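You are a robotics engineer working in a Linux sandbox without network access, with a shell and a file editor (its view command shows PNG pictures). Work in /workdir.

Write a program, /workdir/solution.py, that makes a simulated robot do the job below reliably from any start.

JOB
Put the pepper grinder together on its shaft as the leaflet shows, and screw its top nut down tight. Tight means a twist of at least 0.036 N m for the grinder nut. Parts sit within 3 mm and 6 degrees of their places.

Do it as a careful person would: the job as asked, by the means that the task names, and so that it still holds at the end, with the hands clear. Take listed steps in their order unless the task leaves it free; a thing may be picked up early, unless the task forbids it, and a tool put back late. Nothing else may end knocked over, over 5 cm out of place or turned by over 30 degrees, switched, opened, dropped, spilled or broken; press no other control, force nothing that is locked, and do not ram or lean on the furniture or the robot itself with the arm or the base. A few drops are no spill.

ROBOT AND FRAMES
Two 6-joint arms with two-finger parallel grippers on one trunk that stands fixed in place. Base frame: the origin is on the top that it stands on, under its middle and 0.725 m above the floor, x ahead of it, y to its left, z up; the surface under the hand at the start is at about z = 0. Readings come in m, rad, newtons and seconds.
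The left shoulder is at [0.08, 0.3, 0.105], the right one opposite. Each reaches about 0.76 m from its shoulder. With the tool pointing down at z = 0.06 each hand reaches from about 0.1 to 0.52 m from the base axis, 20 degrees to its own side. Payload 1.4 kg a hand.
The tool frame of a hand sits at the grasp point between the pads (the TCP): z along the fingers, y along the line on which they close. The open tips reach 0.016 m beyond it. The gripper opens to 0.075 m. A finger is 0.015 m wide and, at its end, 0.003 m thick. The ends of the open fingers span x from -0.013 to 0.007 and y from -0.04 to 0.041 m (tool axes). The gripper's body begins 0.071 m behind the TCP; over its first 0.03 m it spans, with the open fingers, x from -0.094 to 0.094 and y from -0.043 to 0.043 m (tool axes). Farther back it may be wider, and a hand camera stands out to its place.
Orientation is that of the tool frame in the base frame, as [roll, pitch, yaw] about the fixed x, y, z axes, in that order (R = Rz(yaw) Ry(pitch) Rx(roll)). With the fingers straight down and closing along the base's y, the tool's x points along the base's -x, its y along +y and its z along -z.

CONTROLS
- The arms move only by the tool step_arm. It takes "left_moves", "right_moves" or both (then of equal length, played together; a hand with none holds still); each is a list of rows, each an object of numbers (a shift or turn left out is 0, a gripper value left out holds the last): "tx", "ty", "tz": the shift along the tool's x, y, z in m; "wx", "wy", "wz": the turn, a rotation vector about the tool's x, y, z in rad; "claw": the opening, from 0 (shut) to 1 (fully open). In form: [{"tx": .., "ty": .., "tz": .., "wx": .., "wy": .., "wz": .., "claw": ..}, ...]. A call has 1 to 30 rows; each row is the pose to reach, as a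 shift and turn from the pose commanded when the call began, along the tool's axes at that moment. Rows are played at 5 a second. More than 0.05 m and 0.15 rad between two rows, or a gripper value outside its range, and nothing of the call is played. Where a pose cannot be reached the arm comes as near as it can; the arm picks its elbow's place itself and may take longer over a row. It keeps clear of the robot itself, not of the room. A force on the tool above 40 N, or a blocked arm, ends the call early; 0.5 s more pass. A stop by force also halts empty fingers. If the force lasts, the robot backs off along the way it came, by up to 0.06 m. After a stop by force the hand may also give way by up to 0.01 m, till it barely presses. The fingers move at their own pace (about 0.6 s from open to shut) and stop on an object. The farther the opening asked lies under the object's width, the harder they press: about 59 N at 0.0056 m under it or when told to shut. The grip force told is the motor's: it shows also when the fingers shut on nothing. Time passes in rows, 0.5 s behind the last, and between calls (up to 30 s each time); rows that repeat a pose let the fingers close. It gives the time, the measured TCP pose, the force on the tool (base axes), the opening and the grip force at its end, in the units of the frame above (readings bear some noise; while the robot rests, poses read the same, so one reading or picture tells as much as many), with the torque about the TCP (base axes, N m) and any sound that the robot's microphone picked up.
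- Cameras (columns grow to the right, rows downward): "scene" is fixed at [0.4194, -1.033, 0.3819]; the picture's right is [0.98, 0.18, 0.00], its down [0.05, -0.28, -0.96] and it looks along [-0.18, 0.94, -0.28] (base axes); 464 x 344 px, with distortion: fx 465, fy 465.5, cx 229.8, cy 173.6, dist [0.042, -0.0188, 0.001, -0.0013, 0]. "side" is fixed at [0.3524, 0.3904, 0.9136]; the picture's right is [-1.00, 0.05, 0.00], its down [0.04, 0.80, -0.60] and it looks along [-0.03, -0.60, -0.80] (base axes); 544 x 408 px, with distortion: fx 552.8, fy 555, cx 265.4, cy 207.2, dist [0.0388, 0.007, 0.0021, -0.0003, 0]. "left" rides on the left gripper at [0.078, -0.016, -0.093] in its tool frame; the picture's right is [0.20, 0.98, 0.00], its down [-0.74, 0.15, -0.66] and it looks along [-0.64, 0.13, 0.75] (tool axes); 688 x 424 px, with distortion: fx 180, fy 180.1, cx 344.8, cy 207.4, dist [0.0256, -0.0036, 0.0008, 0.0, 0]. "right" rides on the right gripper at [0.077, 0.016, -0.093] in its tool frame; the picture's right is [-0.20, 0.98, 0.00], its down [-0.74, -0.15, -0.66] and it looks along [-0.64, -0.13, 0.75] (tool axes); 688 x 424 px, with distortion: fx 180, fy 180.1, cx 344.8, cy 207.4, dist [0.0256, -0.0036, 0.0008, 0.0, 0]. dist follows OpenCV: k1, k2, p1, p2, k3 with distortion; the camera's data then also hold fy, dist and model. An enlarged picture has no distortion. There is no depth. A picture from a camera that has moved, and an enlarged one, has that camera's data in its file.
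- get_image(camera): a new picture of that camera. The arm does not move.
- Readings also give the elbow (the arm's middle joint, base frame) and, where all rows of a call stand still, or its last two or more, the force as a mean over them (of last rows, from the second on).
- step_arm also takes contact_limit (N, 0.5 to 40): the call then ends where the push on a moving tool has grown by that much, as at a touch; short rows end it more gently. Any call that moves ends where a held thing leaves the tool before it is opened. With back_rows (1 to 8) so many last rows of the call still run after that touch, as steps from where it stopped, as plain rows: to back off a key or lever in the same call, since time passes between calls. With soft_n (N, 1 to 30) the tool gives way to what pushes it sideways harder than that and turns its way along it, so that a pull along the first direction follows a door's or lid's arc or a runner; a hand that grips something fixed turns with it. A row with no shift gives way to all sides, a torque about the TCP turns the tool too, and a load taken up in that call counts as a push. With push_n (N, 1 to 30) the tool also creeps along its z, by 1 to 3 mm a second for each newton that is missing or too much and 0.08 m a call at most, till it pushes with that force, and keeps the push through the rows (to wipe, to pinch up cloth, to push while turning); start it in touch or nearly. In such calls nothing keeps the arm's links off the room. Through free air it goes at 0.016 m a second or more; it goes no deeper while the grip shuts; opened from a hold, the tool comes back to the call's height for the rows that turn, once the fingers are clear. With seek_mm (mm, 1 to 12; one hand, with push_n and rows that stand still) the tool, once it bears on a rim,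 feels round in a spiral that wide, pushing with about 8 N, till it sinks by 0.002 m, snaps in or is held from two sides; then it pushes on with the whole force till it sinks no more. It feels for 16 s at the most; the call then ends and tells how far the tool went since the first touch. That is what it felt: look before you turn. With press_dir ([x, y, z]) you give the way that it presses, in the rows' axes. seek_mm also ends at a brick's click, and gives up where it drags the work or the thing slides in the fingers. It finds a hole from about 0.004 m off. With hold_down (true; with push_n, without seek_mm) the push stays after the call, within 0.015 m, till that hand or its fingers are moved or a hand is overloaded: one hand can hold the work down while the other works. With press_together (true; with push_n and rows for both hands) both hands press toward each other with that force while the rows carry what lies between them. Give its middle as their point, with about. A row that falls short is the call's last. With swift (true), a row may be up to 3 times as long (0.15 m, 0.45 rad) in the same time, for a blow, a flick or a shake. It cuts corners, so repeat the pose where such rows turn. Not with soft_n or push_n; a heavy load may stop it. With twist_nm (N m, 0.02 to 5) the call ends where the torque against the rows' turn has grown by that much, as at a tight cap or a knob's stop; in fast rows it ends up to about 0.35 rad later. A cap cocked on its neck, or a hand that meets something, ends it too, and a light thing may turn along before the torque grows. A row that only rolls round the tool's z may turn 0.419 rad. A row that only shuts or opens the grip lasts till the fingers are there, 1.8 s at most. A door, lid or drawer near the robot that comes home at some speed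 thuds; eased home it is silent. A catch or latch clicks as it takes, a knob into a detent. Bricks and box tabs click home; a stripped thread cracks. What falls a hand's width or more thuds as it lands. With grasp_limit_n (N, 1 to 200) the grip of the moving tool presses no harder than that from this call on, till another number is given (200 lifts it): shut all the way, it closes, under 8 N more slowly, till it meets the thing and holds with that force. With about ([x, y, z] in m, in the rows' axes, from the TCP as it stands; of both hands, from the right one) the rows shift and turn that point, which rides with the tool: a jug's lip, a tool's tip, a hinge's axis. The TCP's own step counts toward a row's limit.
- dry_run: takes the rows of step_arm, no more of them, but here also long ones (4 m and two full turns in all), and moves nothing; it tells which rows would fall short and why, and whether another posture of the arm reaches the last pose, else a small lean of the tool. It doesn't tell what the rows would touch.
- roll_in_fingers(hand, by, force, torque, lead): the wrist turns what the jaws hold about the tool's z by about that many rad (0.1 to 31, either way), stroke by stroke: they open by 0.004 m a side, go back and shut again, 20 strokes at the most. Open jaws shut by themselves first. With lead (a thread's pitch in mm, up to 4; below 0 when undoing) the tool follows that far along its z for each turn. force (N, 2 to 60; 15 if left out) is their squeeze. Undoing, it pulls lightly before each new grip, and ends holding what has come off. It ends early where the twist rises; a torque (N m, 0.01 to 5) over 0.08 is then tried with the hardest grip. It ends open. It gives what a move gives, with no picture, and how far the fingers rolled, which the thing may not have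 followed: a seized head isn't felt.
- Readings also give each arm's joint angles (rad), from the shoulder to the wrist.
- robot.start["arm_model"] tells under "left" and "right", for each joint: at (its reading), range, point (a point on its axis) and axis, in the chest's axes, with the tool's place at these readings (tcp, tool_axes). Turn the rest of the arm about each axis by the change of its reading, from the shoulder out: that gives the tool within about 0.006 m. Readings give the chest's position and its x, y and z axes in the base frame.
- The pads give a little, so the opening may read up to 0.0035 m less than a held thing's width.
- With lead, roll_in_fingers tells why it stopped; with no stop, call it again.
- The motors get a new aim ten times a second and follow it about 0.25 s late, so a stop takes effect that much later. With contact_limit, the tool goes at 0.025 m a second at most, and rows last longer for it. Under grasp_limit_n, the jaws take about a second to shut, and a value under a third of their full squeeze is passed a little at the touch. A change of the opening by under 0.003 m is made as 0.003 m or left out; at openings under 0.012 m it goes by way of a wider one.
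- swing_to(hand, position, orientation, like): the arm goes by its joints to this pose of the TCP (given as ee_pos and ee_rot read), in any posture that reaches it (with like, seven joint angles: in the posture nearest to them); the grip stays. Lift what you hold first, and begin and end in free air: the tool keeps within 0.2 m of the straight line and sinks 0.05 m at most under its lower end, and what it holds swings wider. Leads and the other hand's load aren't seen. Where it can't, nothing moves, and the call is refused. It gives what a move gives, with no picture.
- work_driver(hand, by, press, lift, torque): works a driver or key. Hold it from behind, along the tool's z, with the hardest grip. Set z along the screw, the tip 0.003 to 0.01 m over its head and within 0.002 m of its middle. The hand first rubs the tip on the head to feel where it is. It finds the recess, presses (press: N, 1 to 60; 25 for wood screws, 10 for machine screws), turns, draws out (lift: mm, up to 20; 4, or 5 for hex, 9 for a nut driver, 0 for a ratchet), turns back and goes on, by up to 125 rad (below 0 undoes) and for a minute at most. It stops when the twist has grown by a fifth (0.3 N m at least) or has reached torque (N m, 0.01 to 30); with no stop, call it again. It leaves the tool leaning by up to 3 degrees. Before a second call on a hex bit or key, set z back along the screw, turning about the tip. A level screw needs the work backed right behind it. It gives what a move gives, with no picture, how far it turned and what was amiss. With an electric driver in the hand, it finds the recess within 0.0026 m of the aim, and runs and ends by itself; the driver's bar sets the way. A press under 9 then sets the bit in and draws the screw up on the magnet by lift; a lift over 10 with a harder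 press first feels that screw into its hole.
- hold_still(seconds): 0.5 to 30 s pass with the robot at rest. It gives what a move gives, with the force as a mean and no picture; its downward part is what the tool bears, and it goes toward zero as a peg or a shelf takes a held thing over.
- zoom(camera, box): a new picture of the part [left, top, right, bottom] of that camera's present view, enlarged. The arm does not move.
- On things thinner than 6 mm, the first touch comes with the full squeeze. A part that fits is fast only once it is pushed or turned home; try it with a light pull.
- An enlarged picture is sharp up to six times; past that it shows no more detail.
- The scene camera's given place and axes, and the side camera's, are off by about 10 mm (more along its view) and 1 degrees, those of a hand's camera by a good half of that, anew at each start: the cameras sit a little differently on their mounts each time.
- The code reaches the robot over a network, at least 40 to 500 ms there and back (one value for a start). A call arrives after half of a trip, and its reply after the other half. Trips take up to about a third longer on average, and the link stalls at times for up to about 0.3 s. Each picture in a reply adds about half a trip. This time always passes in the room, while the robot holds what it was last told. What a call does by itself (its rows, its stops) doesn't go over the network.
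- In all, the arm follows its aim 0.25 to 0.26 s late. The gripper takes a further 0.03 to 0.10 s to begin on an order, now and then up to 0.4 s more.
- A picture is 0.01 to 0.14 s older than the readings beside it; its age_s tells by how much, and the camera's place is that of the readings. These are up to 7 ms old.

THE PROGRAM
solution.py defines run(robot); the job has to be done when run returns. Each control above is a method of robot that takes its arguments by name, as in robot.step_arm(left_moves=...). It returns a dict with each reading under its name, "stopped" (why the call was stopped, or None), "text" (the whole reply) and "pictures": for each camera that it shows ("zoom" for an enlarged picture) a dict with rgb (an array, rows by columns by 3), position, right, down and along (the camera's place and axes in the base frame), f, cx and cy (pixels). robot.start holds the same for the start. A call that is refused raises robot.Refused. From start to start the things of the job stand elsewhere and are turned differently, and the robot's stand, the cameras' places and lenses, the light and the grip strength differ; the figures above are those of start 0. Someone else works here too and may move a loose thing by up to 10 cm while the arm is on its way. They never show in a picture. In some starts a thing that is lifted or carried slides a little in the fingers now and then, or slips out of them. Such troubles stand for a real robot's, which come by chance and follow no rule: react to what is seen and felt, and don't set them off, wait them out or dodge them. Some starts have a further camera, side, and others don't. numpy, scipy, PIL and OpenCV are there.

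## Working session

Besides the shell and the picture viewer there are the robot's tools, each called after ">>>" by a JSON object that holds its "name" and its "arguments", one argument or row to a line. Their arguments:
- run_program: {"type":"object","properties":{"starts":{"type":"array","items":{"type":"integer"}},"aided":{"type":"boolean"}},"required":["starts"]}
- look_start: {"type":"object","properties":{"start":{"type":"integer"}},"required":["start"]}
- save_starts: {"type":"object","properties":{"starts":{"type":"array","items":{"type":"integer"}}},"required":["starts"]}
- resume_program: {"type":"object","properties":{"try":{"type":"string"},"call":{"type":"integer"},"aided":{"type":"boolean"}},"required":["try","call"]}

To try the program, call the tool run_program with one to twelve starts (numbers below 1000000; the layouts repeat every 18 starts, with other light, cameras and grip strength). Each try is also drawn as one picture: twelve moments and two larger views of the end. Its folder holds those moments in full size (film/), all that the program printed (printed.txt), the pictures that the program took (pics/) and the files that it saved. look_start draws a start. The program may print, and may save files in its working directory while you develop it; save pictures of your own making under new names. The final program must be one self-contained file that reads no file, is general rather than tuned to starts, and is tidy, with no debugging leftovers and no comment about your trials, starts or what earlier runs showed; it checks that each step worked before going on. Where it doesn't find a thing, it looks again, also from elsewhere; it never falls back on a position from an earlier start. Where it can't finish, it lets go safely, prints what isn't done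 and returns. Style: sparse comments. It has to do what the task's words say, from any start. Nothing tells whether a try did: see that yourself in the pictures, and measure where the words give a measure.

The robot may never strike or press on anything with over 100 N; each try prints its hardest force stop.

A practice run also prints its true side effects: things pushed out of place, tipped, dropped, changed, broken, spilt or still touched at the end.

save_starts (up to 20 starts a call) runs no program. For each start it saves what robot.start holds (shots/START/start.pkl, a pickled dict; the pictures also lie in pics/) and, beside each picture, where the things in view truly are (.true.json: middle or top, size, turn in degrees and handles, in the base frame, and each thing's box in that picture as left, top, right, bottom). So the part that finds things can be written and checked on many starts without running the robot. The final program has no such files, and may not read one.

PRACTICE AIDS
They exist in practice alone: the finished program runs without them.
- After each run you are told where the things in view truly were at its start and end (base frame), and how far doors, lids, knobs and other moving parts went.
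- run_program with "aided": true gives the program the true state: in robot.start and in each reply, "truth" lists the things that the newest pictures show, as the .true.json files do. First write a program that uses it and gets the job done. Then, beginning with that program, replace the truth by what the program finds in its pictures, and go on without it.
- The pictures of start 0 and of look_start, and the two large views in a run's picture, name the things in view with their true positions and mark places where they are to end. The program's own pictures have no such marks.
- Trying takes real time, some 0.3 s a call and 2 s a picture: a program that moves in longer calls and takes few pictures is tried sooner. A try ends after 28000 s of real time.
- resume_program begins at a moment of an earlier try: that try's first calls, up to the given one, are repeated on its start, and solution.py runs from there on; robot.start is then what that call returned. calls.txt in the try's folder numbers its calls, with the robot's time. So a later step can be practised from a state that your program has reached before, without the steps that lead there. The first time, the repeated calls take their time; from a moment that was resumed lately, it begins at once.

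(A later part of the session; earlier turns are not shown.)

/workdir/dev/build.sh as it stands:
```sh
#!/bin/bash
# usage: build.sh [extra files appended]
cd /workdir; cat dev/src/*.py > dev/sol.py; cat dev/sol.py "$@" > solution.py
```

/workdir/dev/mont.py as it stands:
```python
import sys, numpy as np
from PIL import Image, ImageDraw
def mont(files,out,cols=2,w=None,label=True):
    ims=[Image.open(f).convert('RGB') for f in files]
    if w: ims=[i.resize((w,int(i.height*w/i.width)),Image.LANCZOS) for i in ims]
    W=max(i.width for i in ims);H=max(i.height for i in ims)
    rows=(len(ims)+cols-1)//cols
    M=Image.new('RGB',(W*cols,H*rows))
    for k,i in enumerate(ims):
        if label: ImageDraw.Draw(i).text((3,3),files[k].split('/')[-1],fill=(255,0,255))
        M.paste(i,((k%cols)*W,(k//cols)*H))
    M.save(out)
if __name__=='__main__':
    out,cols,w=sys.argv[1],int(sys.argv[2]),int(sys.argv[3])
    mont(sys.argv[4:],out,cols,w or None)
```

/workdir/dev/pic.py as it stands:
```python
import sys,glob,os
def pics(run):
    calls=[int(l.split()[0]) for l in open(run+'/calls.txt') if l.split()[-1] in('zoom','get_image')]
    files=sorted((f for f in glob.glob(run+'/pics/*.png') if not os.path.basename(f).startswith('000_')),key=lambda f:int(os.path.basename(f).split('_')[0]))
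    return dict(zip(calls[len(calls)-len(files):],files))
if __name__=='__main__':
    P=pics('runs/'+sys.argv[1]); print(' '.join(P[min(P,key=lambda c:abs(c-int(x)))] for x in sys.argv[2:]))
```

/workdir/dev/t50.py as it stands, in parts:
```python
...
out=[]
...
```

>>> {"name": "run_program", "arguments": {
  "starts": [1008,1009,1015],
  "aided": true
}}

```text
start 1008: the program ran to its end; ended at 918 s after 607 calls; force stops 0; side effects: none; picture: runs/036_start1008/film.png
truly, at the start (base frame, m): grinding cone middle [0.371, -0.392, 0.022], turned 109.0 degrees; grinding ring middle [0.518, -0.272, 0.021], turned 83.0 degrees; grinder barrel middle [0.255, -0.075, 0.05], turned 110.0 degrees; shaft guide middle [0.356, -0.278, 0.02], turned -123.0 degrees; drive collar middle [0.374, -0.042, 0.02], turned -102.0 degrees; grinder head middle [0.438, -0.18, 0.028], turned -60.0 degrees; grinder nut middle [0.281, -0.32, 0.021], turned -179.0 degrees; grinder foot middle [0.332, -0.163, 0.08], turned -45.0 degrees; grinder board middle [0.325, -0.17, 0.006], turned -45.0 degrees; utility room door lever middle [0.416, 0.549, 0.296], turned to -0.0 degrees (shut 0.0, open 40.0); grinder leaflet middle [0.537, 0.018, 0.133], turned -47.0 degrees
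truly, at the end (base frame, m): grinding cone middle [0.336, -0.16, 0.036], turned 149.0 degrees; grinding ring middle [0.337, -0.16, 0.035], turned 57.0 degrees; grinder barrel middle [0.337, -0.159, 0.063], turned 149.0 degrees; shaft guide middle [0.336, -0.16, 0.1], turned -69.0 degrees; drive collar middle [0.335, -0.16, 0.116], turned -62.0 degrees; grinder head middle [0.336, -0.16, 0.123], turned -10.0 degrees; grinder nut middle [0.335, -0.16, 0.147], turned -86.0 degrees; utility room door lever middle [0.416, 0.549, 0.296], turned to -0.0 degrees (shut 0.0, open 40.0); grinder leaflet middle [0.537, 0.018, 0.133], turned -47.0 degrees
truly, parts that move: utility room door lever turns from 0 (shut) to 40 (open) degrees: -0 at the start, -0 to -0 on the way, -0 at the end
The grinder is put together and its nut is tight.

start 1009: the program ran to its end; ended at 891 s after 583 calls; force stops 0; side effects: none; picture: runs/036_start1009/film.png
truly, at the start (base frame, m): grinding cone middle [0.28, -0.141, 0.022], turned -104.0 degrees; grinding ring middle [0.412, -0.223, 0.021], turned -30.0 degrees; grinder barrel middle [0.395, -0.004, 0.05], turned 24.0 degrees; shaft guide middle [0.286, -0.259, 0.02], turned 68.0 degrees; drive collar middle [0.259, 0.13, 0.02], turned -75.0 degrees; grinder head middle [0.448, -0.164, 0.028], turned 117.0 degrees; grinder nut middle [0.139, -0.016, 0.021], turned 45.0 degrees; grinder foot middle [0.332, -0.092, 0.08], turned -45.0 degrees; grinder board middle [0.325, -0.099, 0.006], turned -45.0 degrees; grinder leaflet middle [0.511, 0.106, 0.133], turned -47.0 degrees
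truly, at the end (base frame, m): grinding cone middle [0.34, -0.088, 0.036], turned 175.0 degrees; grinding ring middle [0.34, -0.088, 0.035], turned -130.0 degrees; grinder barrel middle [0.34, -0.087, 0.063], turned 28.0 degrees; shaft guide middle [0.339, -0.088, 0.1], turned 90.0 degrees; drive collar middle [0.339, -0.088, 0.116], turned 122.0 degrees; grinder head middle [0.339, -0.088, 0.123], turned 120.0 degrees; grinder nut middle [0.339, -0.087, 0.147], turned -66.0 degrees; grinder leaflet middle [0.511, 0.106, 0.133], turned -47.0 degrees
truly, parts that move: utility room door lever turns from 0 (shut) to 40 (open) degrees: -0 at the start, -0 to -0 on the way, -0 at the end
Setback: the cone is not where it was
The grinder is put together and its nut is tight.

start 1015: the program ran to its end; ended at 808 s after 579 calls; force stops 0; side effects: none; picture: runs/036_start1015/film.png
truly, at the start (base frame, m): grinding cone middle [0.279, -0.202, 0.022], turned -124.0 degrees; grinding ring middle [0.5, -0.153, 0.021], turned 28.0 degrees; grinder barrel middle [0.457, -0.078, 0.05], turned 86.0 degrees; shaft guide middle [0.394, -0.316, 0.02], turned 13.0 degrees; drive collar middle [0.412, 0.017, 0.02], turned -31.0 degrees; grinder head middle [0.313, -0.078, 0.028], turned 156.0 degrees; grinder nut middle [0.499, -0.408, 0.009], turned -95.0 degrees; grinder foot middle [0.403, -0.163, 0.08], turned -45.0 degrees; grinder board middle [0.396, -0.17, 0.006], turned -45.0 degrees; grinder leaflet middle [0.541, 0.068, 0.133], turned -44.0 degrees
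truly, at the end (base frame, m): grinding cone middle [0.405, -0.161, 0.036], turned -68.0 degrees; grinding ring middle [0.405, -0.162, 0.035], turned -49.0 degrees; grinder barrel middle [0.405, -0.162, 0.064], turned -13.0 degrees; shaft guide middle [0.406, -0.161, 0.1], turned 46.0 degrees; drive collar middle [0.405, -0.16, 0.116], turned -61.0 degrees; grinder head middle [0.405, -0.16, 0.123], turned -178.0 degrees; grinder nut middle [0.406, -0.16, 0.147], turned -19.0 degrees; grinder leaflet middle [0.541, 0.068, 0.133], turned -44.0 degrees
truly, parts that move: utility room door lever turns from 0 (shut) to 40 (open) degrees: -0 at the start, -0 to -0 on the way, -0 at the end
The grinder is put together and its nut is tight.
```

```bash
cd /workdir && sed -n 1700,1765p dev/sol.py; sed -n '/def recover/,/^def run/p' dev/sol.py; sed -n '/^def run/,$p' dev/sol.py
```

```text
        spin = pose(about(2, np.arctan2(closing[0], closing[1])))
        best = (0, None)
        for _, rests in self.stages():
            for onward, T in rests:
                turned = T @ pose(about(2, TURNS if abs(T[2, 2]) > 0.5 else np.array([0, np.pi])))[:, None]
                tipped, drop = lowered(turned @ pose(about(1, TIPPINGS * 7.5 * DEG)) @ spin, arm.load)
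                score = self.rate_tools(arm, tipped @ inv(arm.load.T), Estimate(T, None, self.shape))
                score = self.varied(score * self.rate_tippings(T) * np.exp(-drop / 0.005))
                value = min(0.6 * score.max(), onward) + 0.1 * score.max() * onward
                if value > best[0]:
                    best = (value, tipped.reshape(-1, 4, 4)[score.argmax()])
            if best[0] > FAIR / 2:
                break
        for place in self.free_places(0 if best[0] else 6):
            for T in lowered(pose(about(2, TURNS) @ arm.held.T[:3, :3], place), arm.load)[0]:
                score = self.rate_tools(arm, T[None] @ inv(arm.load.T), Estimate(T, None, self.shape))
                best = best_of([best, (self.varied(score[0]), T)])
        return best[1]


# The heights at which a part on its way down has to find an opening (the first is the shaft's tip), as lifts above its seat.
GATES = {name: [height - SEAT[name] for height in heights] for name, heights in dict(
    cone=(0.136,), ring=(0.136, 0.033), barrel=(0.136, 0.031, SEAT["barrel"]), guide=(0.136, 0.0893),
    collar=(0.136,), head=(0.136, 0.12, 0.1118), nut=(0.136,)).items()}
PECKS = np.array([(0, 0), (0, 0), (-1.2, 0), (1.2, 0), (0, 0), (0, 1.2), (0, -1.2), (-2.4, 0), (2.4, 0)]) * MM
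THREAD_START = 0.0062
NUT_OPENING = 0.03
NUT_RAISE = 0.003 * UP
SEATED_TWIST, TIGHT_TWIST = 0.03, 0.07
CARRY_GRIP, TURN_GRIP, FIRM_GRIP = 35, 10, 40


class Job:
    """Does, step by step, whatever is due by what has been seen."""

    def __init__(self, robot):
        self.scene = Scene(robot)
        self.planners = {name: Planner(self.scene, name) for name in ORDER}
        self.todo = list(ORDER)
        self.overlooked = []
        self.gripped = 0.0
        self.snags = 0
        self.tight = False
        self.upset = False

    @property
    def arm(self):
        return self.scene.arm

    def step(self):
        scene, name = self.scene, self.todo[0]
        lost = [n for n in scene.missing() if n in ("foot", name) or n not in self.overlooked]
        if self.upset:
            self.recover()
        elif lost:
            self.seek(lost[0], due=lost[0] in ("foot", name))
        elif self.arm.load:
            self.place(name)
        elif name in scene.loose:
            self.pick(name, scene.loose[name], self.planners[name].choose_grasp)
            self.move(shifted(self.arm.tool, 0.04 * UP))
            scene.see_load()
        elif name == "nut":
            self.screw()
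        else:
            self.check(name)
    def recover(self):
        """Frees the hand, unless it holds a part in the open."""
        scene, arm, name = self.scene, self.arm, self.todo[0]
        self.upset, self.snags = False, self.snags + 1
        arm.play([arm.q], rest=2, claw=0 if arm.load else None)
        pinch = apply(arm.tool, PINCH)
        axis = scene.last_seen.get("foot", np.zeros(3)) if scene.foot is None else scene.foot.at
        at_shaft = np.linalg.norm((pinch - axis)[:2]) < 0.02
        if arm.load:
            threaded = at_shaft and arm.held.at[2] - arm.load.shape.height / 2 < BOARD_TOP + SHAFT.height - MM
            if arm.width > self.gripped - 0.005 and not threaded:
                if at_shaft:
                    arm.move(shifted(arm.tool, 0.02 * UP), rest=1)
                return
            if at_shaft:
                scene.stack[name] = seated(name)
            else:
                scene.forget(name, pinch * [1, 1, 0])
        if arm.load or at_shaft or pinch[2] < 0.065:
            self.let_go(name)

    def finish(self):
        """Sets down what is still held, right below if nowhere else, and takes the hand away."""
        arm = self.arm
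        if self.upset:
            self.recover()
        if arm.load:
            with suppress(Trouble):
                self.set_down(self.todo[0])
        if arm.load:
            arm.move(lowered(arm.held.T, arm.load)[0] @ inv(arm.load.T), contact_limit=12)
            self.let_go(self.todo[0])
        arm.set_claw(OPENING)
        self.scene.park()


def run(robot):
def run(robot):
    job, mishaps = Job(robot), (Trouble, robot.Refused, ValueError, cv2.error)
    try:
        job.scene.begin()
        for _ in range(200):
            if not job.todo or job.planners[job.todo[0]].setbacks > 9:
                break
            try:
                job.step()
            except mishaps as mishap:
                print(f"Setback: {mishap}")
                job.planners[job.todo[0]].setbacks += 1
                job.upset = True
        job.finish()
    except mishaps as mishap:
        print(f"Stopped: {mishap}")
    print("Not done: " + ", ".join(job.todo) if job.todo else "The grinder is put together and its nut is tight.")
```

```bash
cd /workdir && cat > /tmp/seq.py <<'EOF'
import sys
for d in sys.argv[1:]:
    L=[l.split() for l in open(d+'/calls.txt')]
    t0=0;out=[]
    for l in L:
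        n,t,k=int(l[0]),float(l[1]),l[3]
        if len(l)>4: print(l)
        out.append(('[%d]'%n if n%10==0 else '')+({'get_image':'I','zoom':'z'}.get(k) or '%.1f'%(t-t0))); t0=t
    print(d,' '.join(out[:420]))
EOF
python /tmp/seq.py runs/034_start1008 runs/034_start1009 runs/034_start1015
```

```text
runs/034_start1008 4.2 1.3 2.2 I 3.1 I 1.5 2.1 I [10]3.5 I 4.8 I 4.3 I 5.2 I z 1.7 [20]3.2 I z 3.2 I z 4.6 1.3 I z [30]5.9 3.7 I z 3.7 1.7 I z 13.9 4.1 [40]I z 3.2 I z 5.7 4.9 1.5 I z [50]1.5 3.1 I z 7.3 I z 1.4 3.1 I [60]z 12.5 I z 3.6 1.3 I z 9.6 1.1 [70]1.8 I z 5.4 2.0 I z 6.1 2.6 1.2 [80]1.5 I z 2.6 z 1.3 1.1 1.2 1.1 1.5 [90]1.5 z 1.6 1.7 1.9 I z z 2.1 1.1 [100]z z 1.4 z z 1.8 1.1 z z 1.9 [110]3.1 1.9 1.3 3.4 2.1 1.5 1.5 I z 4.3 [120]1.1 1.1 1.0 1.1 1.1 1.6 1.4 2.1 1.6 I [130]3.7 I 4.0 I z 2.8 1.7 I z 4.7 [140]1.8 1.1 1.4 I z 2.6 z 1.3 1.5 1.5 [150]z 1.9 1.1 4.2 1.5 I z z 1.8 1.1 [160]1.1 1.1 1.1 z z 1.5 1.7 z z 3.4 [170]1.2 1.0 1.2 1.1 1.1 1.1 0.9 1.1 1.7 I [180]z z 2.0 1.3 1.5 2.6 1.4 I z 2.9 [190]z 1.5 1.1 1.1 1.7 1.5 z 1.4 2.5 I [200]z z 1.6 1.3 1.1 z z 1.5 1.1 1.1 [210]1.1 1.1 1.1 1.7 2.9 1.1 1.1 z z 1.5 [220]1.1 1.1 1.1 1.1 1.7 1.0 1.1 1.2 1.0 1.1 [230]1.1 1.1 1.1 1.1 1.7 I z z 2.0 1.7 [240]2.2 5.3 I z 1.7 1.4 2.1 I 3.1 I [250]4.0 I z 4.3 I z 5.3 4.4 1.2 I [260]z 3.5 z 1.4 1.1 1.1 1.5 1.4 z 1.7 [270]1.5 1.3 I z z 1.8 1.1 z z 1.5 [280]1.0 1.2 1.1 1.0 1.1 1.7 3.0 1.0 1.1 z [290]z 1.5 1.1 1.9 z z 1.9 1.4 1.1 z [300]z 2.1 z z 1.8 1.1 z z 1.5 z [310]z 2.1 z z 1.8 1.2 1.1 1.1 1.0 z [320]z 2.0 1.3 1.2 z z 1.5 1.0 1.1 1.1 [330]1.1 1.1 2.1 I z z 2.2 2.0 2.0 1.3 [340]I z 2.8 z 1.4 1.1 1.1 1.1 1.5 1.5 [350]z 1.7 2.3 1.2 I z z 2.8 1.2 1.0 [360]1.1 1.1 1.1 z z 1.5 1.7 1.9 1.1 1.1 [370]1.1 1.1 z z 2.1 1.2 1.2 1.1 1.7 I [380]z z 3.0 1.4 2.1 1.3 I z 2.4 z [390]1.5 1.0 1.6 1.5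 z 1.5 2.5 1.3 I z [400]z 3.6 1.1 1.1 1.1 z z 1.8 z z [410]1.8 1.1 1.1 1.1 1.1 1.7 1.6 1.1 1.1 1.1 [420]1.1
runs/034_start1009 4.2 2.3 I 3.1 I 3.8 I 3.8 I [10]1.9 I 2.3 I 4.9 I z 1.6 2.9 I [20]z 3.5 I z 1.4 4.1 I z 8.9 1.3 [30]I z 3.9 1.7 I z 8.8 I z 1.4 [40]3.9 I z 7.8 I z 4.0 1.3 I z [50]6.5 4.1 I z 1.7 2.4 I z 11.7 2.5 [60]I z 2.5 I z 7.8 I z 4.0 I [70]z 6.8 5.4 1.9 1.1 1.5 I z 2.6 z [80]1.4 1.1 1.1 1.1 1.5 1.5 z 1.7 2.3 1.3 [90]I z z 1.9 1.1 z z 1.5 1.1 1.1 [100]1.7 3.1 1.1 1.1 1.1 1.1 1.1 1.1 1.7 I [110]z z 2.2 1.3 2.7 1.9 1.3 I z 2.7 [120]z 1.5 1.1 1.1 1.1 1.5 1.5 z 1.6 3.5 [130]2.1 I z z 1.9 1.1 z z 1.5 1.1 [140]1.1 1.7 2.9 1.1 1.1 1.1 1.1 1.1 z z [150]1.5 z z 1.5 1.1 1.7 z z 1.6 1.1 [160]1.1 1.1 1.1 1.1 1.1 1.5 1.1 1.7 I z [170]z 2.3 1.2 1.7 1.7 I z 3.6 z 1.4 [180]1.1 1.1 1.1 1.5 1.5 z 1.7 1.7 1.5 I [190]z z 1.9 1.1 1.1 1.1 1.1 z z 2.1 [200]2.9 1.1 z z 1.5 1.6 1.4 1.0 z z [210]1.5 1.1 1.1 1.1 1.1 1.1 1.1 1.1 1.1 1.1 [220]1.1 1.1 1.1 2.1 I z z 2.2 3.2 1.1 [230]1.3 I z 2.9 z 1.5 1.1 1.1 1.5 1.5 [240]z 1.9 2.8 1.3 I z z 2.0 1.1 1.1 [250]1.1 1.1 1.1 z z 2.1 1.7 z z 1.5 [260]1.2 1.0 1.1 1.2 1.0 1.7 1.6 1.1 1.1 1.1 [270]1.1 1.7 I z z 3.6 1.5 3.9 1.3 I [280]z 2.4 z 1.4 1.1 1.1 1.4 1.6 z 1.5 [290]4.2 1.3 I z z 2.1 1.1 1.1 1.1 1.1 [300]z z 1.7 z z 2.4 1.7 1.1 1.0 1.5 [310]I z z 2.2 1.7 1.3 1.3 I z 3.0 [320]z 1.4 1.1 1.5 2.2 1.3 1.3 1.1 1.7 1.6 [330]1.7 I 2.6 I 2.3 3.7 I z 3.0 1.3 [340]I z 4.3 1.5 1.7 1.3 I z 3.0 z [350]1.3 1.1 1.7 1.5 z 1.6 1.1 1.7 I z [360]z 2.1 1.1 z z 1.7 1.1 1.7 1.3 1.1 [370]1.1 z z 2.3 z z 1.7 z z 2.3 [380]1.3 1.1 1.1 1.9 I z z 3.1 3.6 1.1 [390]1.3 I z 2.4 z 1.4 1.1 1.0 1.1 1.5 [400]1.5 z 1.5 2.1 1.7 I z z 2.3 1.1 [410]1.1 1.1 1.1 z z 2.5 4.7 1.1 1.1 1.5 [420]I
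runs/034_start1015 4.2 2.0 I 2.4 I 2.1 I 3.2 I [10]4.5 I 2.7 I 5.6 1.2 I z 1.2 2.4 [20]I z 4.6 I z 5.3 1.5 I z 6.0 [30]1.7 I z 1.5 3.3 I z 8.5 I z [40]2.8 I z 6.4 I z 1.3 2.8 I z [50]6.1 2.2 I z 3.4 1.2 I z 11.9 I [60]z 2.7 I z 5.8 3.7 I z 3.8 1.3 [70]I z 6.0 1.4 2.8 1.4 I z 2.4 z [80]1.2 1.0 0.9 1.0 1.4 1.3 z 1.8 3.6 1.7 [90]I z z 1.8 0.9 1.0 0.9 1.0 1.0 z [100]z 1.3 1.0 0.9 z z 1.3 1.0 1.6 2.9 [110]1.0 0.9 1.0 1.0 1.5 I z z 1.9 1.2 [120]2.8 1.3 1.2 I z 2.7 z 1.3 1.0 1.0 [130]0.9 1.6 1.3 z 1.6 2.1 1.1 I z z [140]1.5 1.0 1.0 0.9 1.0 z z 1.3 1.6 2.8 [150]0.9 z z 1.3 1.0 1.0 0.9 1.0 1.0 1.5 [160]1.0 1.0 1.0 0.9 1.0 1.4 0.9 1.6 I z [170]z 1.9 1.1 3.5 2.2 I z 3.5 z 1.3 [180]0.9 1.0 1.0 1.5 1.4 z 1.5 1.5 1.4 I [190]z z 1.7 1.0 1.0 0.9 1.0 1.0 z z [200]1.4 0.9 z z 1.4 1.0 0.9 1.0 1.6 3.5 [210]0.9 z z 1.4 0.9 1.0 1.0 0.9 z z [220]1.4 1.6 1.2 0.9 1.0 1.0 0.9 1.0 z z [230]1.4 1.0 0.9 1.0 1.0 1.9 I z z 1.8 [240]1.0 2.4 1.2 I z 2.7 z 1.3 1.0 1.4 [250]1.3 z 1.5 2.0 1.2 I z z 1.8 1.0 [260]0.9 1.0 1.0 1.0 z z 1.4 1.0 1.0 0.9 [270]1.0 1.0 z z 2.0 1.7 1.0 1.0 z z [280]1.4 1.5 1.0 1.0 0.9 1.0 1.0 0.9 1.8 1.0 [290]1.6 I z z 2.9 1.3 1.8 1.1 I z [300]2.4 z 1.2 1.0 0.9 1.0 1.4 1.3 z 1.2 [310]1.6 1.6 I z z 1.8 1.0 1.0 1.0 0.9 [320]1.0 z z 1.5 0.9 1.6 z z 2.1 0.9 [330]1.0 1.0 1.3 I z z 2.2 2.3 1.0 1.1 [340]I z 3.0 z 1.2 0.9 1.0 1.0 1.4 1.3 [350]z 1.5 2.9 1.2 1.3 1.0 1.5 2.7 I 2.1 [360]I 4.6 I z 1.2 4.3 I z 4.2 3.7 [370]1.1 1.2 I z 2.8 z 1.2 1.0 1.0 0.9 [380]1.4 1.4 z 3.3 1.7 I z z 1.9 1.0 [390]1.0 z z 1.4 1.0 1.0 1.0 0.9 1.0 1.6 [400]0.9 1.0 1.0 z z 1.5 1.4 0.9 1.0 1.0 [410]0.9 1.0 0.9 z z 1.6 1.0 0.9 1.0 0.9 [420]1.6
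```

```bash
cd /workdir && cat > solution.py <<'EOF'
def run(robot):
    s = robot.start
    print("stopped:", s["stopped"])
    print("\n".join(l for l in s["text"].split("\n") if not l.startswith(("left", "chest")))[:900])
    for t in s.get("truth", []):
        print({k: t[k] for k in ("name", "centre", "tilt") if k in t})
EOF
p=runs/034_start1008/pics; ls $p | grep -v json | sed -n 40,62p | tr '\n' ' '; python dev/pic.py runs/034_start1008 100 103 107 108 117 118 129 133 134
```

```text
090_zoom.png 094_right.png 095_zoom.png 101_right.png 102_zoom.png 104_zoom.png 112_zoom.png 117_right.png 118_zoom.png 119_zoom.png 122_zoom.png 123_zoom.png 126_zoom.png 127_zoom.png 130_zoom.png 131_zoom.png 142_right.png 143_zoom.png 155_right.png 157_right.png 160_right.png 161_zoom.png 164_right.png Traceback (most recent call last):
  File "/workdir/dev/pic.py", line 7, in <module>
    P=pics('runs/'+sys.argv[1]); print(' '.join(P[min(P,key=lambda c:abs(c-int(x)))] for x in sys.argv[2:]))
  File "/workdir/dev/pic.py", line 3, in pics
    calls=[int(l.split()[0]) for l in open(run+'/calls.txt') if l.split()[-1] in('zoom','get_image')]
                                      ~~~~^^^^^^^^^^^^^^^^^^
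FileNotFoundError: [Errno 2] No such file or directory: 'runs/runs/034_start1008/calls.txt'
```

>>> {"name": "resume_program", "arguments": {
  "try": "034_start1008",
  "call": 110,
  "aided": true
}}

```text
start 1008: the program ran to its end; ended at 213 s after 0 calls; force stops 0; side effects: pepper cone is still touched; pepper cone does not stay where it was left; picture: runs/037_start1008/film.png
truly, at the start (base frame, m): grinding cone middle [0.371, -0.392, 0.022], turned 109.0 degrees; grinding ring middle [0.518, -0.272, 0.021], turned 83.0 degrees; grinder barrel middle [0.255, -0.075, 0.05], turned 110.0 degrees; shaft guide middle [0.356, -0.278, 0.02], turned -123.0 degrees; drive collar middle [0.374, -0.042, 0.02], turned -102.0 degrees; grinder head middle [0.438, -0.18, 0.028], turned -60.0 degrees; grinder nut middle [0.281, -0.32, 0.021], turned -179.0 degrees; grinder foot middle [0.332, -0.163, 0.08], turned -45.0 degrees; grinder board middle [0.325, -0.17, 0.006], turned -45.0 degrees; utility room door lever middle [0.416, 0.549, 0.296], turned to -0.0 degrees (shut 0.0, open 40.0); grinder leaflet middle [0.537, 0.018, 0.133], turned -47.0 degrees
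truly, at the end (base frame, m): grinding cone middle [0.372, -0.141, 0.153], turned 153.0 degrees; grinding ring middle [0.518, -0.272, 0.021], turned 83.0 degrees; grinder barrel middle [0.255, -0.075, 0.05], turned 110.0 degrees; shaft guide middle [0.356, -0.278, 0.02], turned -123.0 degrees; drive collar middle [0.374, -0.042, 0.02], turned -102.0 degrees; grinder head middle [0.438, -0.18, 0.028], turned -60.0 degrees; grinder nut middle [0.281, -0.32, 0.021], turned -179.0 degrees; grinder foot middle [0.354, -0.153, 0.085], turned -44.0 degrees; grinder board middle [0.325, -0.17, 0.006], turned -45.0 degrees; grinder leaflet middle [0.537, 0.018, 0.133], turned -47.0 degrees; utility room door lever middle [0.416, 0.549, 0.296], turned to -0.0 degrees (shut 0.0, open 40.0)
truly, parts that move: utility room door lever turns from 0 (shut) to 40 (open) degrees: -0 at the start, -0 to -0 on the way, -0 at the end
stopped: None
clock: 212.4
right_ee_pos: [0.3561, -0.1508, 0.1483]
right_ee_rot: [-2.082, 1.276, -1.234]
right_force: [3.1, 1.2, 20.6]
right_wrist_torque: [0.26, 0.1, 0.05]
right_width: 0.0226
right_finger_force: 33.7
right_joint angles: [0.216, -0.55, 0.0, 2.782, -0.487, 0.965, -0.36]
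right_elbow: [-0.0551, -0.325, 0.33]
right joints allow a turn about the tool's z of: [2.443, -1.745]
{'name': 'grinding cone', 'centre': [0.372, -0.141, 0.153], 'tilt': 18}
{'name': 'grinding ring', 'centre': [0.518, -0.272, 0.021], 'tilt': 0}
{'name': 'grinder barrel', 'centre': [0.255, -0.075, 0.05], 'tilt': 0}
{'name': 'shaft guide', 'centre': [0.356, -0.278, 0.02], 'tilt': 0}
{'name': 'drive collar', 'centre': [0.374, -0.042, 0.02], 'tilt': 0}
{'name': 'grinder head', 'centre': [0.438, -0.18, 0.028], 'tilt': 0}
{'name': 'grinder nut', 'centre': [0.281, -0.32, 0.021], 'tilt': 0}
{'name': 'grinder foot', 'centre': [0.354, -0.152, 0.085], 'tilt': 19}
{'name': 'grinder board', 'centre': [0.325, -0.17, 0.006], 'tilt': 0}
{'name': 'grinder leaflet', 'centre': [0.537, 0.018, 0.133], 'tilt': 0}
{'name': 'utility room door lever', 'centre': [0.416, 0.549, 0.296]}
```

```bash
cd /workdir && cat > solution.py <<'EOF'
def run(robot):
    s = robot.start
    print("stopped:", s["stopped"])
    print("\n".join(l for l in s["text"].split("\n") if not l.startswith(("left", "chest")))[:900])
    for t in s.get("truth", []):
        if t["name"] == "grinder foot" or t["centre"][2] > .06 and t["name"].split()[-1] not in ("leaflet", "lever"):
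            print({k: t[k] for k in ("name", "centre", "tilt") if k in t})
EOF
p=runs/034_start1008/pics; python dev/mont.py /tmp/c1008.png 3 420 $p/118_zoom.png $p/122_zoom.png $p/126_zoom.png $p/130_zoom.png $p/142_right.png $p/143_zoom.png; sed -n '/def place/,/def check/p' dev/sol.py
```

```text
    def place(self, name):
        score, grip, slide = self.planners[name].choose_mount(self.arm)
        if score < 0.03 or self.snags > 2:
            return self.set_down(name)
        self.scene.travel(self.scene.seat(name, GATES[name][0] + 0.022) @ grip)
        self.feel_load()
        self.scene.look()
        self.watch()
        self.lower(name, slide)

    def aim(self, name, lift, aside=0.0):
        """The tool pose, with the present heading, that holds the part's underside so high above its seat."""
        held, under = self.arm.held, -SHAPES[name].height / 2 * UP
        R = held.T[:3, :3]
        if angle(held.axis, UP) > DEG:
            R = turn_between(held.axis, UP) @ R
        return pose(R, apply(self.scene.seat(name, lift), under) + aside - R @ under) @ inv(self.arm.load.T)

    def steer(self, name, lift, aside=0.0):
        for k in range(6):
            T = self.aim(name, lift, aside)
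            if np.abs(offset(T, self.arm.tool) / ([0.4 * MM, 0.4 * MM, 0.8 * MM] + [DEG] * 3)).max() < 1:
                break
            self.move(T, 0.01)

    def lift(self, name):
        return self.arm.held.at[2] - self.scene.seat(name)[2, 3]

    def watch(self):
        """Measures the held part and the foot from one posture."""
        if not self.scene.see_foot(self.scene.see_load()):
            self.lose_foot()

    def lose_foot(self):
        self.scene.forget("foot", self.scene.foot.at * [1, 1, 0])
        raise Trouble("the foot is not where it was")

    def line_up(self, name, lift, aside):
        for _ in range(3):
            if angle(self.arm.held.axis, UP) > 8 * DEG and lift < min(GATES[name][0], 0.03):
                raise Trouble(f"the {name} has swung in the fingers")
            self.steer(name, lift, aside)
            self.watch()
            if np.linalg.norm(offset(self.arm.tool, self.aim(name, lift, aside))[:3]) < 1.5 * MM:
                return self.steer(name, lift, aside)

    def pass_gate(self, name, gate, slide):
        """Lowers the part through an opening; where it catches, lifts it and tries a little to the side."""
        scene, arm, low = self.scene, self.arm, max(gate - 0.0045, slide)
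        enough = gate - 1.4 * MM if name == "nut" else low + 2 * MM
        over_ring = name == "barrel" and gate == GATES[name][1]
        for peck in PECKS[:3 if name == "guide" and gate < GATES[name][0] else None]:
            ahead = unit(arm.camera().axis * [1, 1, 0])
            aside = peck[0] * ahead + peck[1] * np.cross(UP, ahead)
            if over_ring:
                aside += (scene.mounted()["ring"].at - scene.foot.at) * [1, 1, 0]
            self.line_up(name, gate + 0.002, aside)
            self.move(self.aim(name, low, aside), 0.002)
            if self.lift(name) > enough - 0.8 * MM:
                self.watch()
            if self.lift(name) < enough:
                return
            self.move(shifted(arm.tool, (gate + 0.004 - low) * UP), 0.004)
        raise Trouble(f"the {name} does not go down")

    def lower(self, name, slide):
        """Takes the held part down the shaft and lets it go there."""
        scene, arm = self.scene, self.arm
        for gate in GATES[name]:
            if gate < self.lift(name) + 0.002:
                self.pass_gate(name, gate, slide)
        if name == "nut":
            self.turn(shifted(self.arc(arm.tool, arm.held.at, -0.1), -0.002 * UP))
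        else:
            self.move(self.aim(name, slide), 0.01)
            self.steer(name, slide)
        self.feel_load()
        scene.stack[name] = seated(name, THREAD_START * (name == "nut"))
        self.let_go(name)

    def measure(self, name):
        """How far a part on the shaft is above its seat, beside it and aslant."""
        scene, lifts = self.scene, [0] + [gate for gate in GATES[name] if 0 < gate < 0.045]
        middle = Estimate(scene.seat(name, max(lifts) / 2), None, SHAPES[name])
        there, seen = np.linalg.norm(self.arm.tool[:3, 3] - middle.at) < 0.12, False
        for attempt in range(3):
            if attempt or not there:
                scene.approach(middle.at, middle.shape.bound, [self.arm.camera().at], 0.4)
            scene.look()
            view = scene.picture(around(middle, 0.006 + max(lifts) / 2))
            seen = scene.see_foot(view, name)
            if not seen:
                continue
            parts = [Estimate(scene.seat(name, lift), None, middle.shape) for lift in lifts]
            for part in parts:
                follow(view, part, spread(0.0015, 0.0015, 0.003, [3 * DEG] * 3), scene.standing(name))
            lowest = scene.seat(name, -0.0035)[2, 3]
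            shares = [evidence(view, part, scene.standing(name)) * (part.at[2] > lowest) for part in parts]
            if max(shares) > 0.42:
                part = parts[np.argmax(shares)]
                scene.stack[name] = inv(scene.foot.T) @ pose(turn_between(UP, part.axis), part.at)
                off = part.at - scene.seat(name)[:3, 3]
                return off[2], np.linalg.norm(off[:2]), angle(part.axis, UP)
        if not seen:
            self.lose_foot()
        scene.forget(name, scene.foot.at * [1, 1, 0])
        raise Trouble(f"the {name} is not on the shaft")

    def check(self, name):
```

>>> {"name": "resume_program", "arguments": {
  "try": "034_start1008",
  "call": 109,
  "aided": true
}}

```text
start 1008: the program ran to its end; ended at 209 s after 0 calls; force stops 0; side effects: pepper cone is still touched; picture: runs/038_start1008/film.png
truly, at the start (base frame, m): grinding cone middle [0.371, -0.392, 0.022], turned 109.0 degrees; grinding ring middle [0.518, -0.272, 0.021], turned 83.0 degrees; grinder barrel middle [0.255, -0.075, 0.05], turned 110.0 degrees; shaft guide middle [0.356, -0.278, 0.02], turned -123.0 degrees; drive collar middle [0.374, -0.042, 0.02], turned -102.0 degrees; grinder head middle [0.438, -0.18, 0.028], turned -60.0 degrees; grinder nut middle [0.281, -0.32, 0.021], turned -179.0 degrees; grinder foot middle [0.332, -0.163, 0.08], turned -45.0 degrees; grinder board middle [0.325, -0.17, 0.006], turned -45.0 degrees; utility room door lever middle [0.416, 0.549, 0.296], turned to -0.0 degrees (shut 0.0, open 40.0); grinder leaflet middle [0.537, 0.018, 0.133], turned -47.0 degrees
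truly, at the end (base frame, m): grinding cone middle [0.327, -0.164, 0.161], turned 159.0 degrees; grinding ring middle [0.518, -0.272, 0.021], turned 83.0 degrees; grinder barrel middle [0.255, -0.075, 0.05], turned 110.0 degrees; shaft guide middle [0.356, -0.278, 0.02], turned -123.0 degrees; drive collar middle [0.374, -0.042, 0.02], turned -102.0 degrees; grinder head middle [0.438, -0.18, 0.028], turned -60.0 degrees; grinder nut middle [0.281, -0.32, 0.021], turned -179.0 degrees; grinder foot middle [0.332, -0.163, 0.08], turned -45.0 degrees; grinder board middle [0.325, -0.17, 0.006], turned -45.0 degrees; grinder leaflet middle [0.537, 0.018, 0.133], turned -47.0 degrees; utility room door lever middle [0.416, 0.549, 0.296], turned to -0.0 degrees (shut 0.0, open 40.0)
truly, parts that move: utility room door lever turns from 0 (shut) to 40 (open) degrees: -0 at the start, -0 to -0 on the way, -0 at the end
stopped: None
clock: 209.3
right_ee_pos: [0.3192, -0.1677, 0.1758]
right_ee_rot: [-3.039, 1.117, -2.176]
right_force: [-0.4, -0.4, 0.4]
right_wrist_torque: [-0.01, 0.06, 0.04]
right_width: 0.0225
right_finger_force: 33.2
right_joint angles: [0.204, -0.651, 0.0, 2.417, 0.351, 0.997, -0.368]
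right_elbow: [-0.0771, -0.328, 0.315]
right joints allow a turn about the tool's z of: [2.443, -1.745]
{'name': 'grinding cone', 'centre': [0.327, -0.164, 0.161], 'tilt': 17}
{'name': 'grinder foot', 'centre': [0.332, -0.163, 0.08], 'tilt': 0}
```

>>> {"name": "resume_program", "arguments": {
  "try": "034_start1008",
  "call": 111,
  "aided": true
}}

```text
start 1008: the program ran to its end; ended at 214 s after 0 calls; force stops 0; side effects: pepper cone is still touched; pepper foot is still touched; picture: runs/039_start1008/film.png
truly, at the start (base frame, m): grinding cone middle [0.371, -0.392, 0.022], turned 109.0 degrees; grinding ring middle [0.518, -0.272, 0.021], turned 83.0 degrees; grinder barrel middle [0.255, -0.075, 0.05], turned 110.0 degrees; shaft guide middle [0.356, -0.278, 0.02], turned -123.0 degrees; drive collar middle [0.374, -0.042, 0.02], turned -102.0 degrees; grinder head middle [0.438, -0.18, 0.028], turned -60.0 degrees; grinder nut middle [0.281, -0.32, 0.021], turned -179.0 degrees; grinder foot middle [0.332, -0.163, 0.08], turned -45.0 degrees; grinder board middle [0.325, -0.17, 0.006], turned -45.0 degrees; utility room door lever middle [0.416, 0.549, 0.296], turned to -0.0 degrees (shut 0.0, open 40.0); grinder leaflet middle [0.537, 0.018, 0.133], turned -47.0 degrees
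truly, at the end (base frame, m): grinding cone middle [0.372, -0.147, 0.147], turned 152.0 degrees; grinding ring middle [0.518, -0.272, 0.021], turned 83.0 degrees; grinder barrel middle [0.255, -0.075, 0.05], turned 110.0 degrees; shaft guide middle [0.356, -0.278, 0.02], turned -123.0 degrees; drive collar middle [0.374, -0.042, 0.02], turned -102.0 degrees; grinder head middle [0.438, -0.18, 0.028], turned -60.0 degrees; grinder nut middle [0.281, -0.32, 0.021], turned -179.0 degrees; grinder foot middle [0.331, -0.161, 0.082], turned -35.0 degrees; grinder board middle [0.325, -0.17, 0.006], turned -45.0 degrees; grinder leaflet middle [0.537, 0.018, 0.133], turned -47.0 degrees; utility room door lever middle [0.416, 0.549, 0.296], turned to -0.0 degrees (shut 0.0, open 40.0)
truly, parts that move: utility room door lever turns from 0 (shut) to 40 (open) degrees: -0 at the start, -0 to -0 on the way, -0 at the end
stopped: stopped in row 6 (right hand): the arm was blocked; the commanded pose is now the measured one
clock: 214.3
right_ee_pos: [0.3596, -0.1551, 0.1598]
right_ee_rot: [-1.937, 1.241, -1.098]
right_force: [0.9, -0.2, 2.3]
right_wrist_torque: [0.03, -0.09, 0.07]
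right_width: 0.0227
right_finger_force: 34.6
right_joint angles: [0.201, -0.569, 0.0, 2.772, -0.489, 0.955, -0.393]
right_elbow: [-0.0601, -0.324, 0.327]
right joints allow a turn about the tool's z of: [2.443, -1.571]
stops so far: 1
stopped in row 6 (right hand): the arm was blocked; the commanded pose is now the measured one
{'name': 'grinding cone', 'centre': [0.374, -0.146, 0.152], 'tilt': 20}
{'name': 'grinder foot', 'centre': [0.331, -0.161, 0.082], 'tilt': 5}
```

View /tmp/c1008.png

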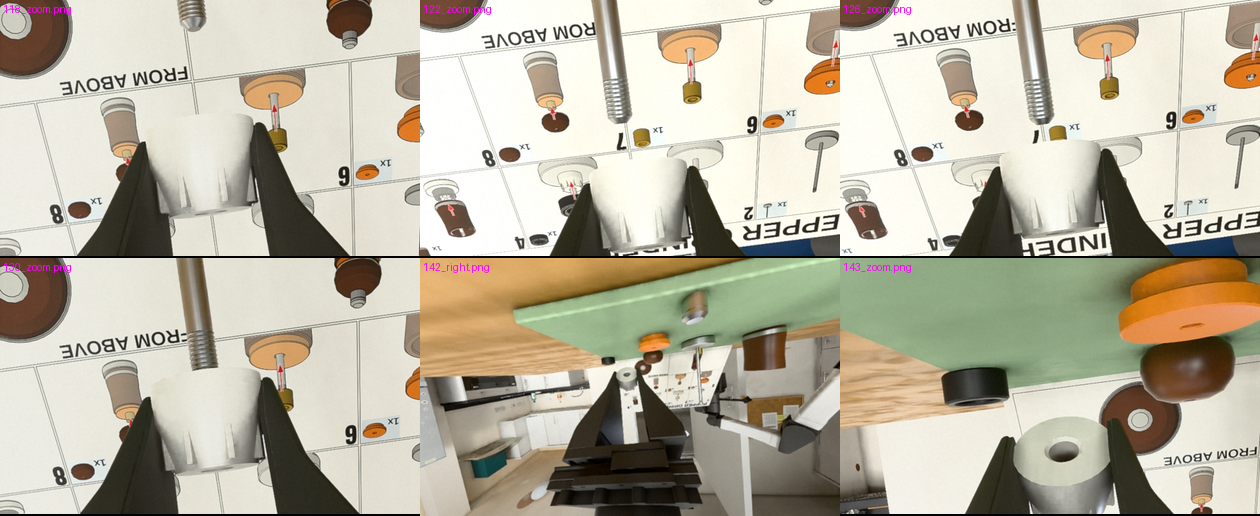

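```bash
cd /workdir && bash dev/build.sh && cmp solution.py dev/bak/solution_034.py && echo restored; cat > dev/show.py <<'EOF'
def run(robot):
    s = robot.start
    print("stopped:", s["stopped"])
    print("\n".join(l for l in s["text"].split("\n") if not l.startswith(("left", "chest")))[:900])
    for t in s.get("truth", []):
        if t["name"] == "grinder foot" or t["centre"][2] > .06 and t["name"].split()[-1] not in ("leaflet", "lever"):
            print({k: t[k] for k in ("name", "centre", "tilt") if k in t})
EOF
sed -n '/def see_load/,/def see_foot/p' dev/sol.py; sed -n '/^class Space/,/^class /p' dev/sol.py | head -120
```

```text
restored
    def see_load(self):
        """Measures how the held part sits in the fingers, where it may have slid or swung. Returns the view."""
        arm, shape = self.arm, self.arm.load.shape
        view = self.picture(np.r_[around(arm.held, 0.006), [arm.held.at - (shape.height / 2 + 0.03) * UP]])
        rider, others = view.riders.pop(), self.standing()
        pinch = view.camera.T @ inv(arm.eye()) @ pose(p=PINCH)
        slips = [(depth * unit(arm.held.at - view.camera.at), 0) for depth in (0, 0.005, -0.005)]
        slips += [(-slide * UP, swing) for slide in np.arange(0, min(shape.height, 0.04), 0.007) for swing in (0, 14, -14)]
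        tries = []
        for shift, swing in slips + [(0 * UP, 30), (0 * UP, -30)]:
            swung = pinch @ pose(about(1, swing * DEG)) @ pose(p=-PINCH) @ arm.load.T
            held = Estimate(shifted(swung, shift), None, shape)
            for doubt in (3, 1)[not tries:]:
                follow(view, held, doubt ** 2 * spread([1.5 * MM] * 3, [3 * DEG] * 3), others)
            x, y, z = apply(inv(held.T), pinch[:3, 3])
            pinched = np.hypot(x, y) < shape.radius and abs(z) < shape.height / 2 + 0.005
            tries.append((pinched * evidence(view, held, others) - 0.04 * bool(tries), held))
            if tries[-1][0] > 0.65:
                break
        share, held = best_of(tries)
        if share < 0.28:
            raise Trouble("the part is not to be seen between the fingers")
        rider.T = inv(view.camera.T) @ held.T
        arm.load.T = arm.eye() @ rider.T
        view.riders.append(rider)
        return view

    def see_foot(self, upper, doubtful=None):
class Space:
    """What one arm has to keep clear of: bodies, each with the room it is given, a floor and two sides."""

    def __init__(self, arm, bodies, floor, sides, width, load):
        self.arm, self.bodies, self.floor, self.sides = arm, bodies, floor, sides
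        self.width, self.load = width, load

    def gaps(self, q, snug=1.0):
        """For each posture, the gap to each thing; those to the floor and to bodies without room count snug times."""
        q = np.atleast_2d(q)
        if len(q) > 300:
            return np.vstack([self.gaps(q[k:k + 300], snug) for k in range(0, len(q), 300)])
        centres, radii = self.arm.balls(q, self.width)
        if self.load is not None:
            inside = np.linspace(-1, 1, 3) * max(self.load.shape.height / 2 - self.load.shape.radius / 2, 0)
            held = apply(self.arm.tool_at(q) @ self.load.T, inside[:, None] * UP)
            centres, radii = np.concatenate([centres, held], 1), np.r_[radii, [1.15 * self.load.shape.radius] * 3]
        own = np.linalg.norm(centres[:, :ROOT_BALLS, None] - centres[:, None, ARM_BALLS::4], axis=3)
        gaps = [((centres[..., 2] - radii)[:, ROOT_BALLS + 1:].min(1) - self.floor) * snug,
                (np.minimum(centres[..., 1] - self.sides[0], self.sides[1] - centres[..., 1]) - radii).min(1),
                (own - radii[:ROOT_BALLS, None] - radii[ARM_BALLS::4]).min((1, 2)) - 0.02]
        for body, room in self.bodies:
            gap = (body.shape.distance(apply(inv(body.T), centres[:, 2:])) - radii[2:]).min(1)
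            gaps.append(gap - room if room else gap * snug)
        return np.array(gaps).T

    def clearance(self, q, snug=1.0):
        return self.gaps(q, snug).min(1)

    def open_between(self, a, b, margin):
        """Whether the joint-space line is clear; near its ends it may be as tight as they are."""
        count = int(np.abs(b - a).max() / 0.03) + 3
        gaps = self.gaps(np.linspace(a, b, count))
        run = np.linspace(0, np.abs(b - a).max(), count)[:, None] * 0.05
        return bool((gaps >= np.minimum(np.minimum(gaps[0] + run, gaps[-1] + run[::-1]) - 1.5 * MM, margin)).all())

    def allows(self, path):
        """Whether a short move, which may lead close by things, runs into nothing."""
        path = np.r_[[self.arm.q], path]
        gaps, slack = self.gaps(path), self.arm.slack(path)
        return bool((gaps >= np.minimum(gaps[0], 0) - 0.004).all() and slack.min() >= min(slack[0], 0) - 0.01)

    def above(self, q):
        """The posture raised at the shoulder till it clears the floor, if nothing is in the way."""
        raised = q - np.outer(np.arange(14) * 0.05, np.eye(6)[1])
        over = raised[(self.gaps(raised)[:, 0] > 0.01) & (self.arm.slack(raised) > 0.03)]
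        return over[0] if len(over) and self.open_between(q, over[0], 0.005) else q

    def way_out(self, margin):
        """Short steps by which the arm gains room, till it has this margin."""
        random, steps = np.random.default_rng(0), [self.arm.q]
        for _ in range(12):
            near = steps[-1] + np.r_[np.zeros((1, 6)), 0.08 * unit(random.normal(size=(599, 6)))]
            gaps, slack = self.gaps(near), self.arm.slack(near)
            sound = (gaps >= np.minimum(gaps[0], margin / 2)).all(1) & (slack >= min(slack[0], 0.05))
            room = np.where(sound, gaps[:, 1:].min(1), -1)
            if room[0] > margin or not room.argmax():
                break
            steps.append(near[room.argmax()])
        return steps[1:]

    def route(self, goal, margin):
        """Joint-space corners from the arm's posture to the goal, or None."""
        if self.arm.slack(goal) < 0 or self.gaps(goal)[0, 1:].min() < -2 * MM:
            return None
        start, end = self.above(self.arm.q), self.above(goal)
        middle = self.connect(start, end, margin)
        if middle is None:
            return None
        corners = [self.arm.q, start, *middle, goal]
        return [b for a, b in zip(corners, corners[1:]) if np.abs(b - a).max() > 1e-6]

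    def connect(self, start, goal, margin):
        if self.open_between(start, goal, margin):
            return [goal]
        random = np.random.default_rng(0)
        low = np.minimum(start, goal) - [0.7, 1.0, 0.8, 0.7, 0.4, 0.6]
        high = np.maximum(start, goal) + [0.7, 0.2, 0.6, 0.3, 0.4, 0.6]
        near = [q + random.normal(0, 0.2, (60, 6)) - [0, 0.2, 0, 0, 0, 0] for q in (start, goal)]
        lifted = [q - [0, up, 0, 0, 0, 0] for q in (start, goal) for up in (0.15, 0.3, 0.5)]
        stops = np.vstack(near + lifted + [random.uniform(low, high, (160, 6))])
        stops = stops[self.arm.slack(stops) > 0.03]
        stops = np.vstack([start, goal, stops[self.clearance(stops) > margin]])
        length = np.linalg.norm((stops[:, None] - stops) * [1, 1, 1, 0.7, 0.6, 0.4], axis=2) + 0.15
        checked = set()
        for _ in range(400):
            cost, before = csgraph.dijkstra(length, indices=1, return_predecessors=True)
            if not np.isfinite(cost[0]):
                break
            corners = [0]
            while corners[-1] != 1:
                corners.append(before[corners[-1]])
            for leg in zip(corners, corners[1:]):
                if leg not in checked and not self.open_between(*stops[list(leg)], margin):
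                    length[leg] = length[leg[::-1]] = 0
                    break
                checked.add(leg)
            else:
                return list(stops[corners[1:]])
        return None


def grid(xs, ys, z=0.0):
    return np.dstack([*np.meshgrid(xs, ys), np.full((len(ys), len(xs)), z)])


def is_green(colours):
    return (colours[..., 0] > 0) & (colours[..., 0] + colours[..., 1] > 0.2) & (colours[..., 2] > 3.6)


def is_wood(colours):
    return (colours[..., 0] < -0.08) & (colours[..., 1] > 0.2)


def is_paper(colours):
    return (np.abs(colours[..., :2]).sum(-1) < 0.2) & (colours[..., 2] > 4.6)


def find_board(views):
    """The board, from the green that these views show; their cameras are corrected with it."""
```

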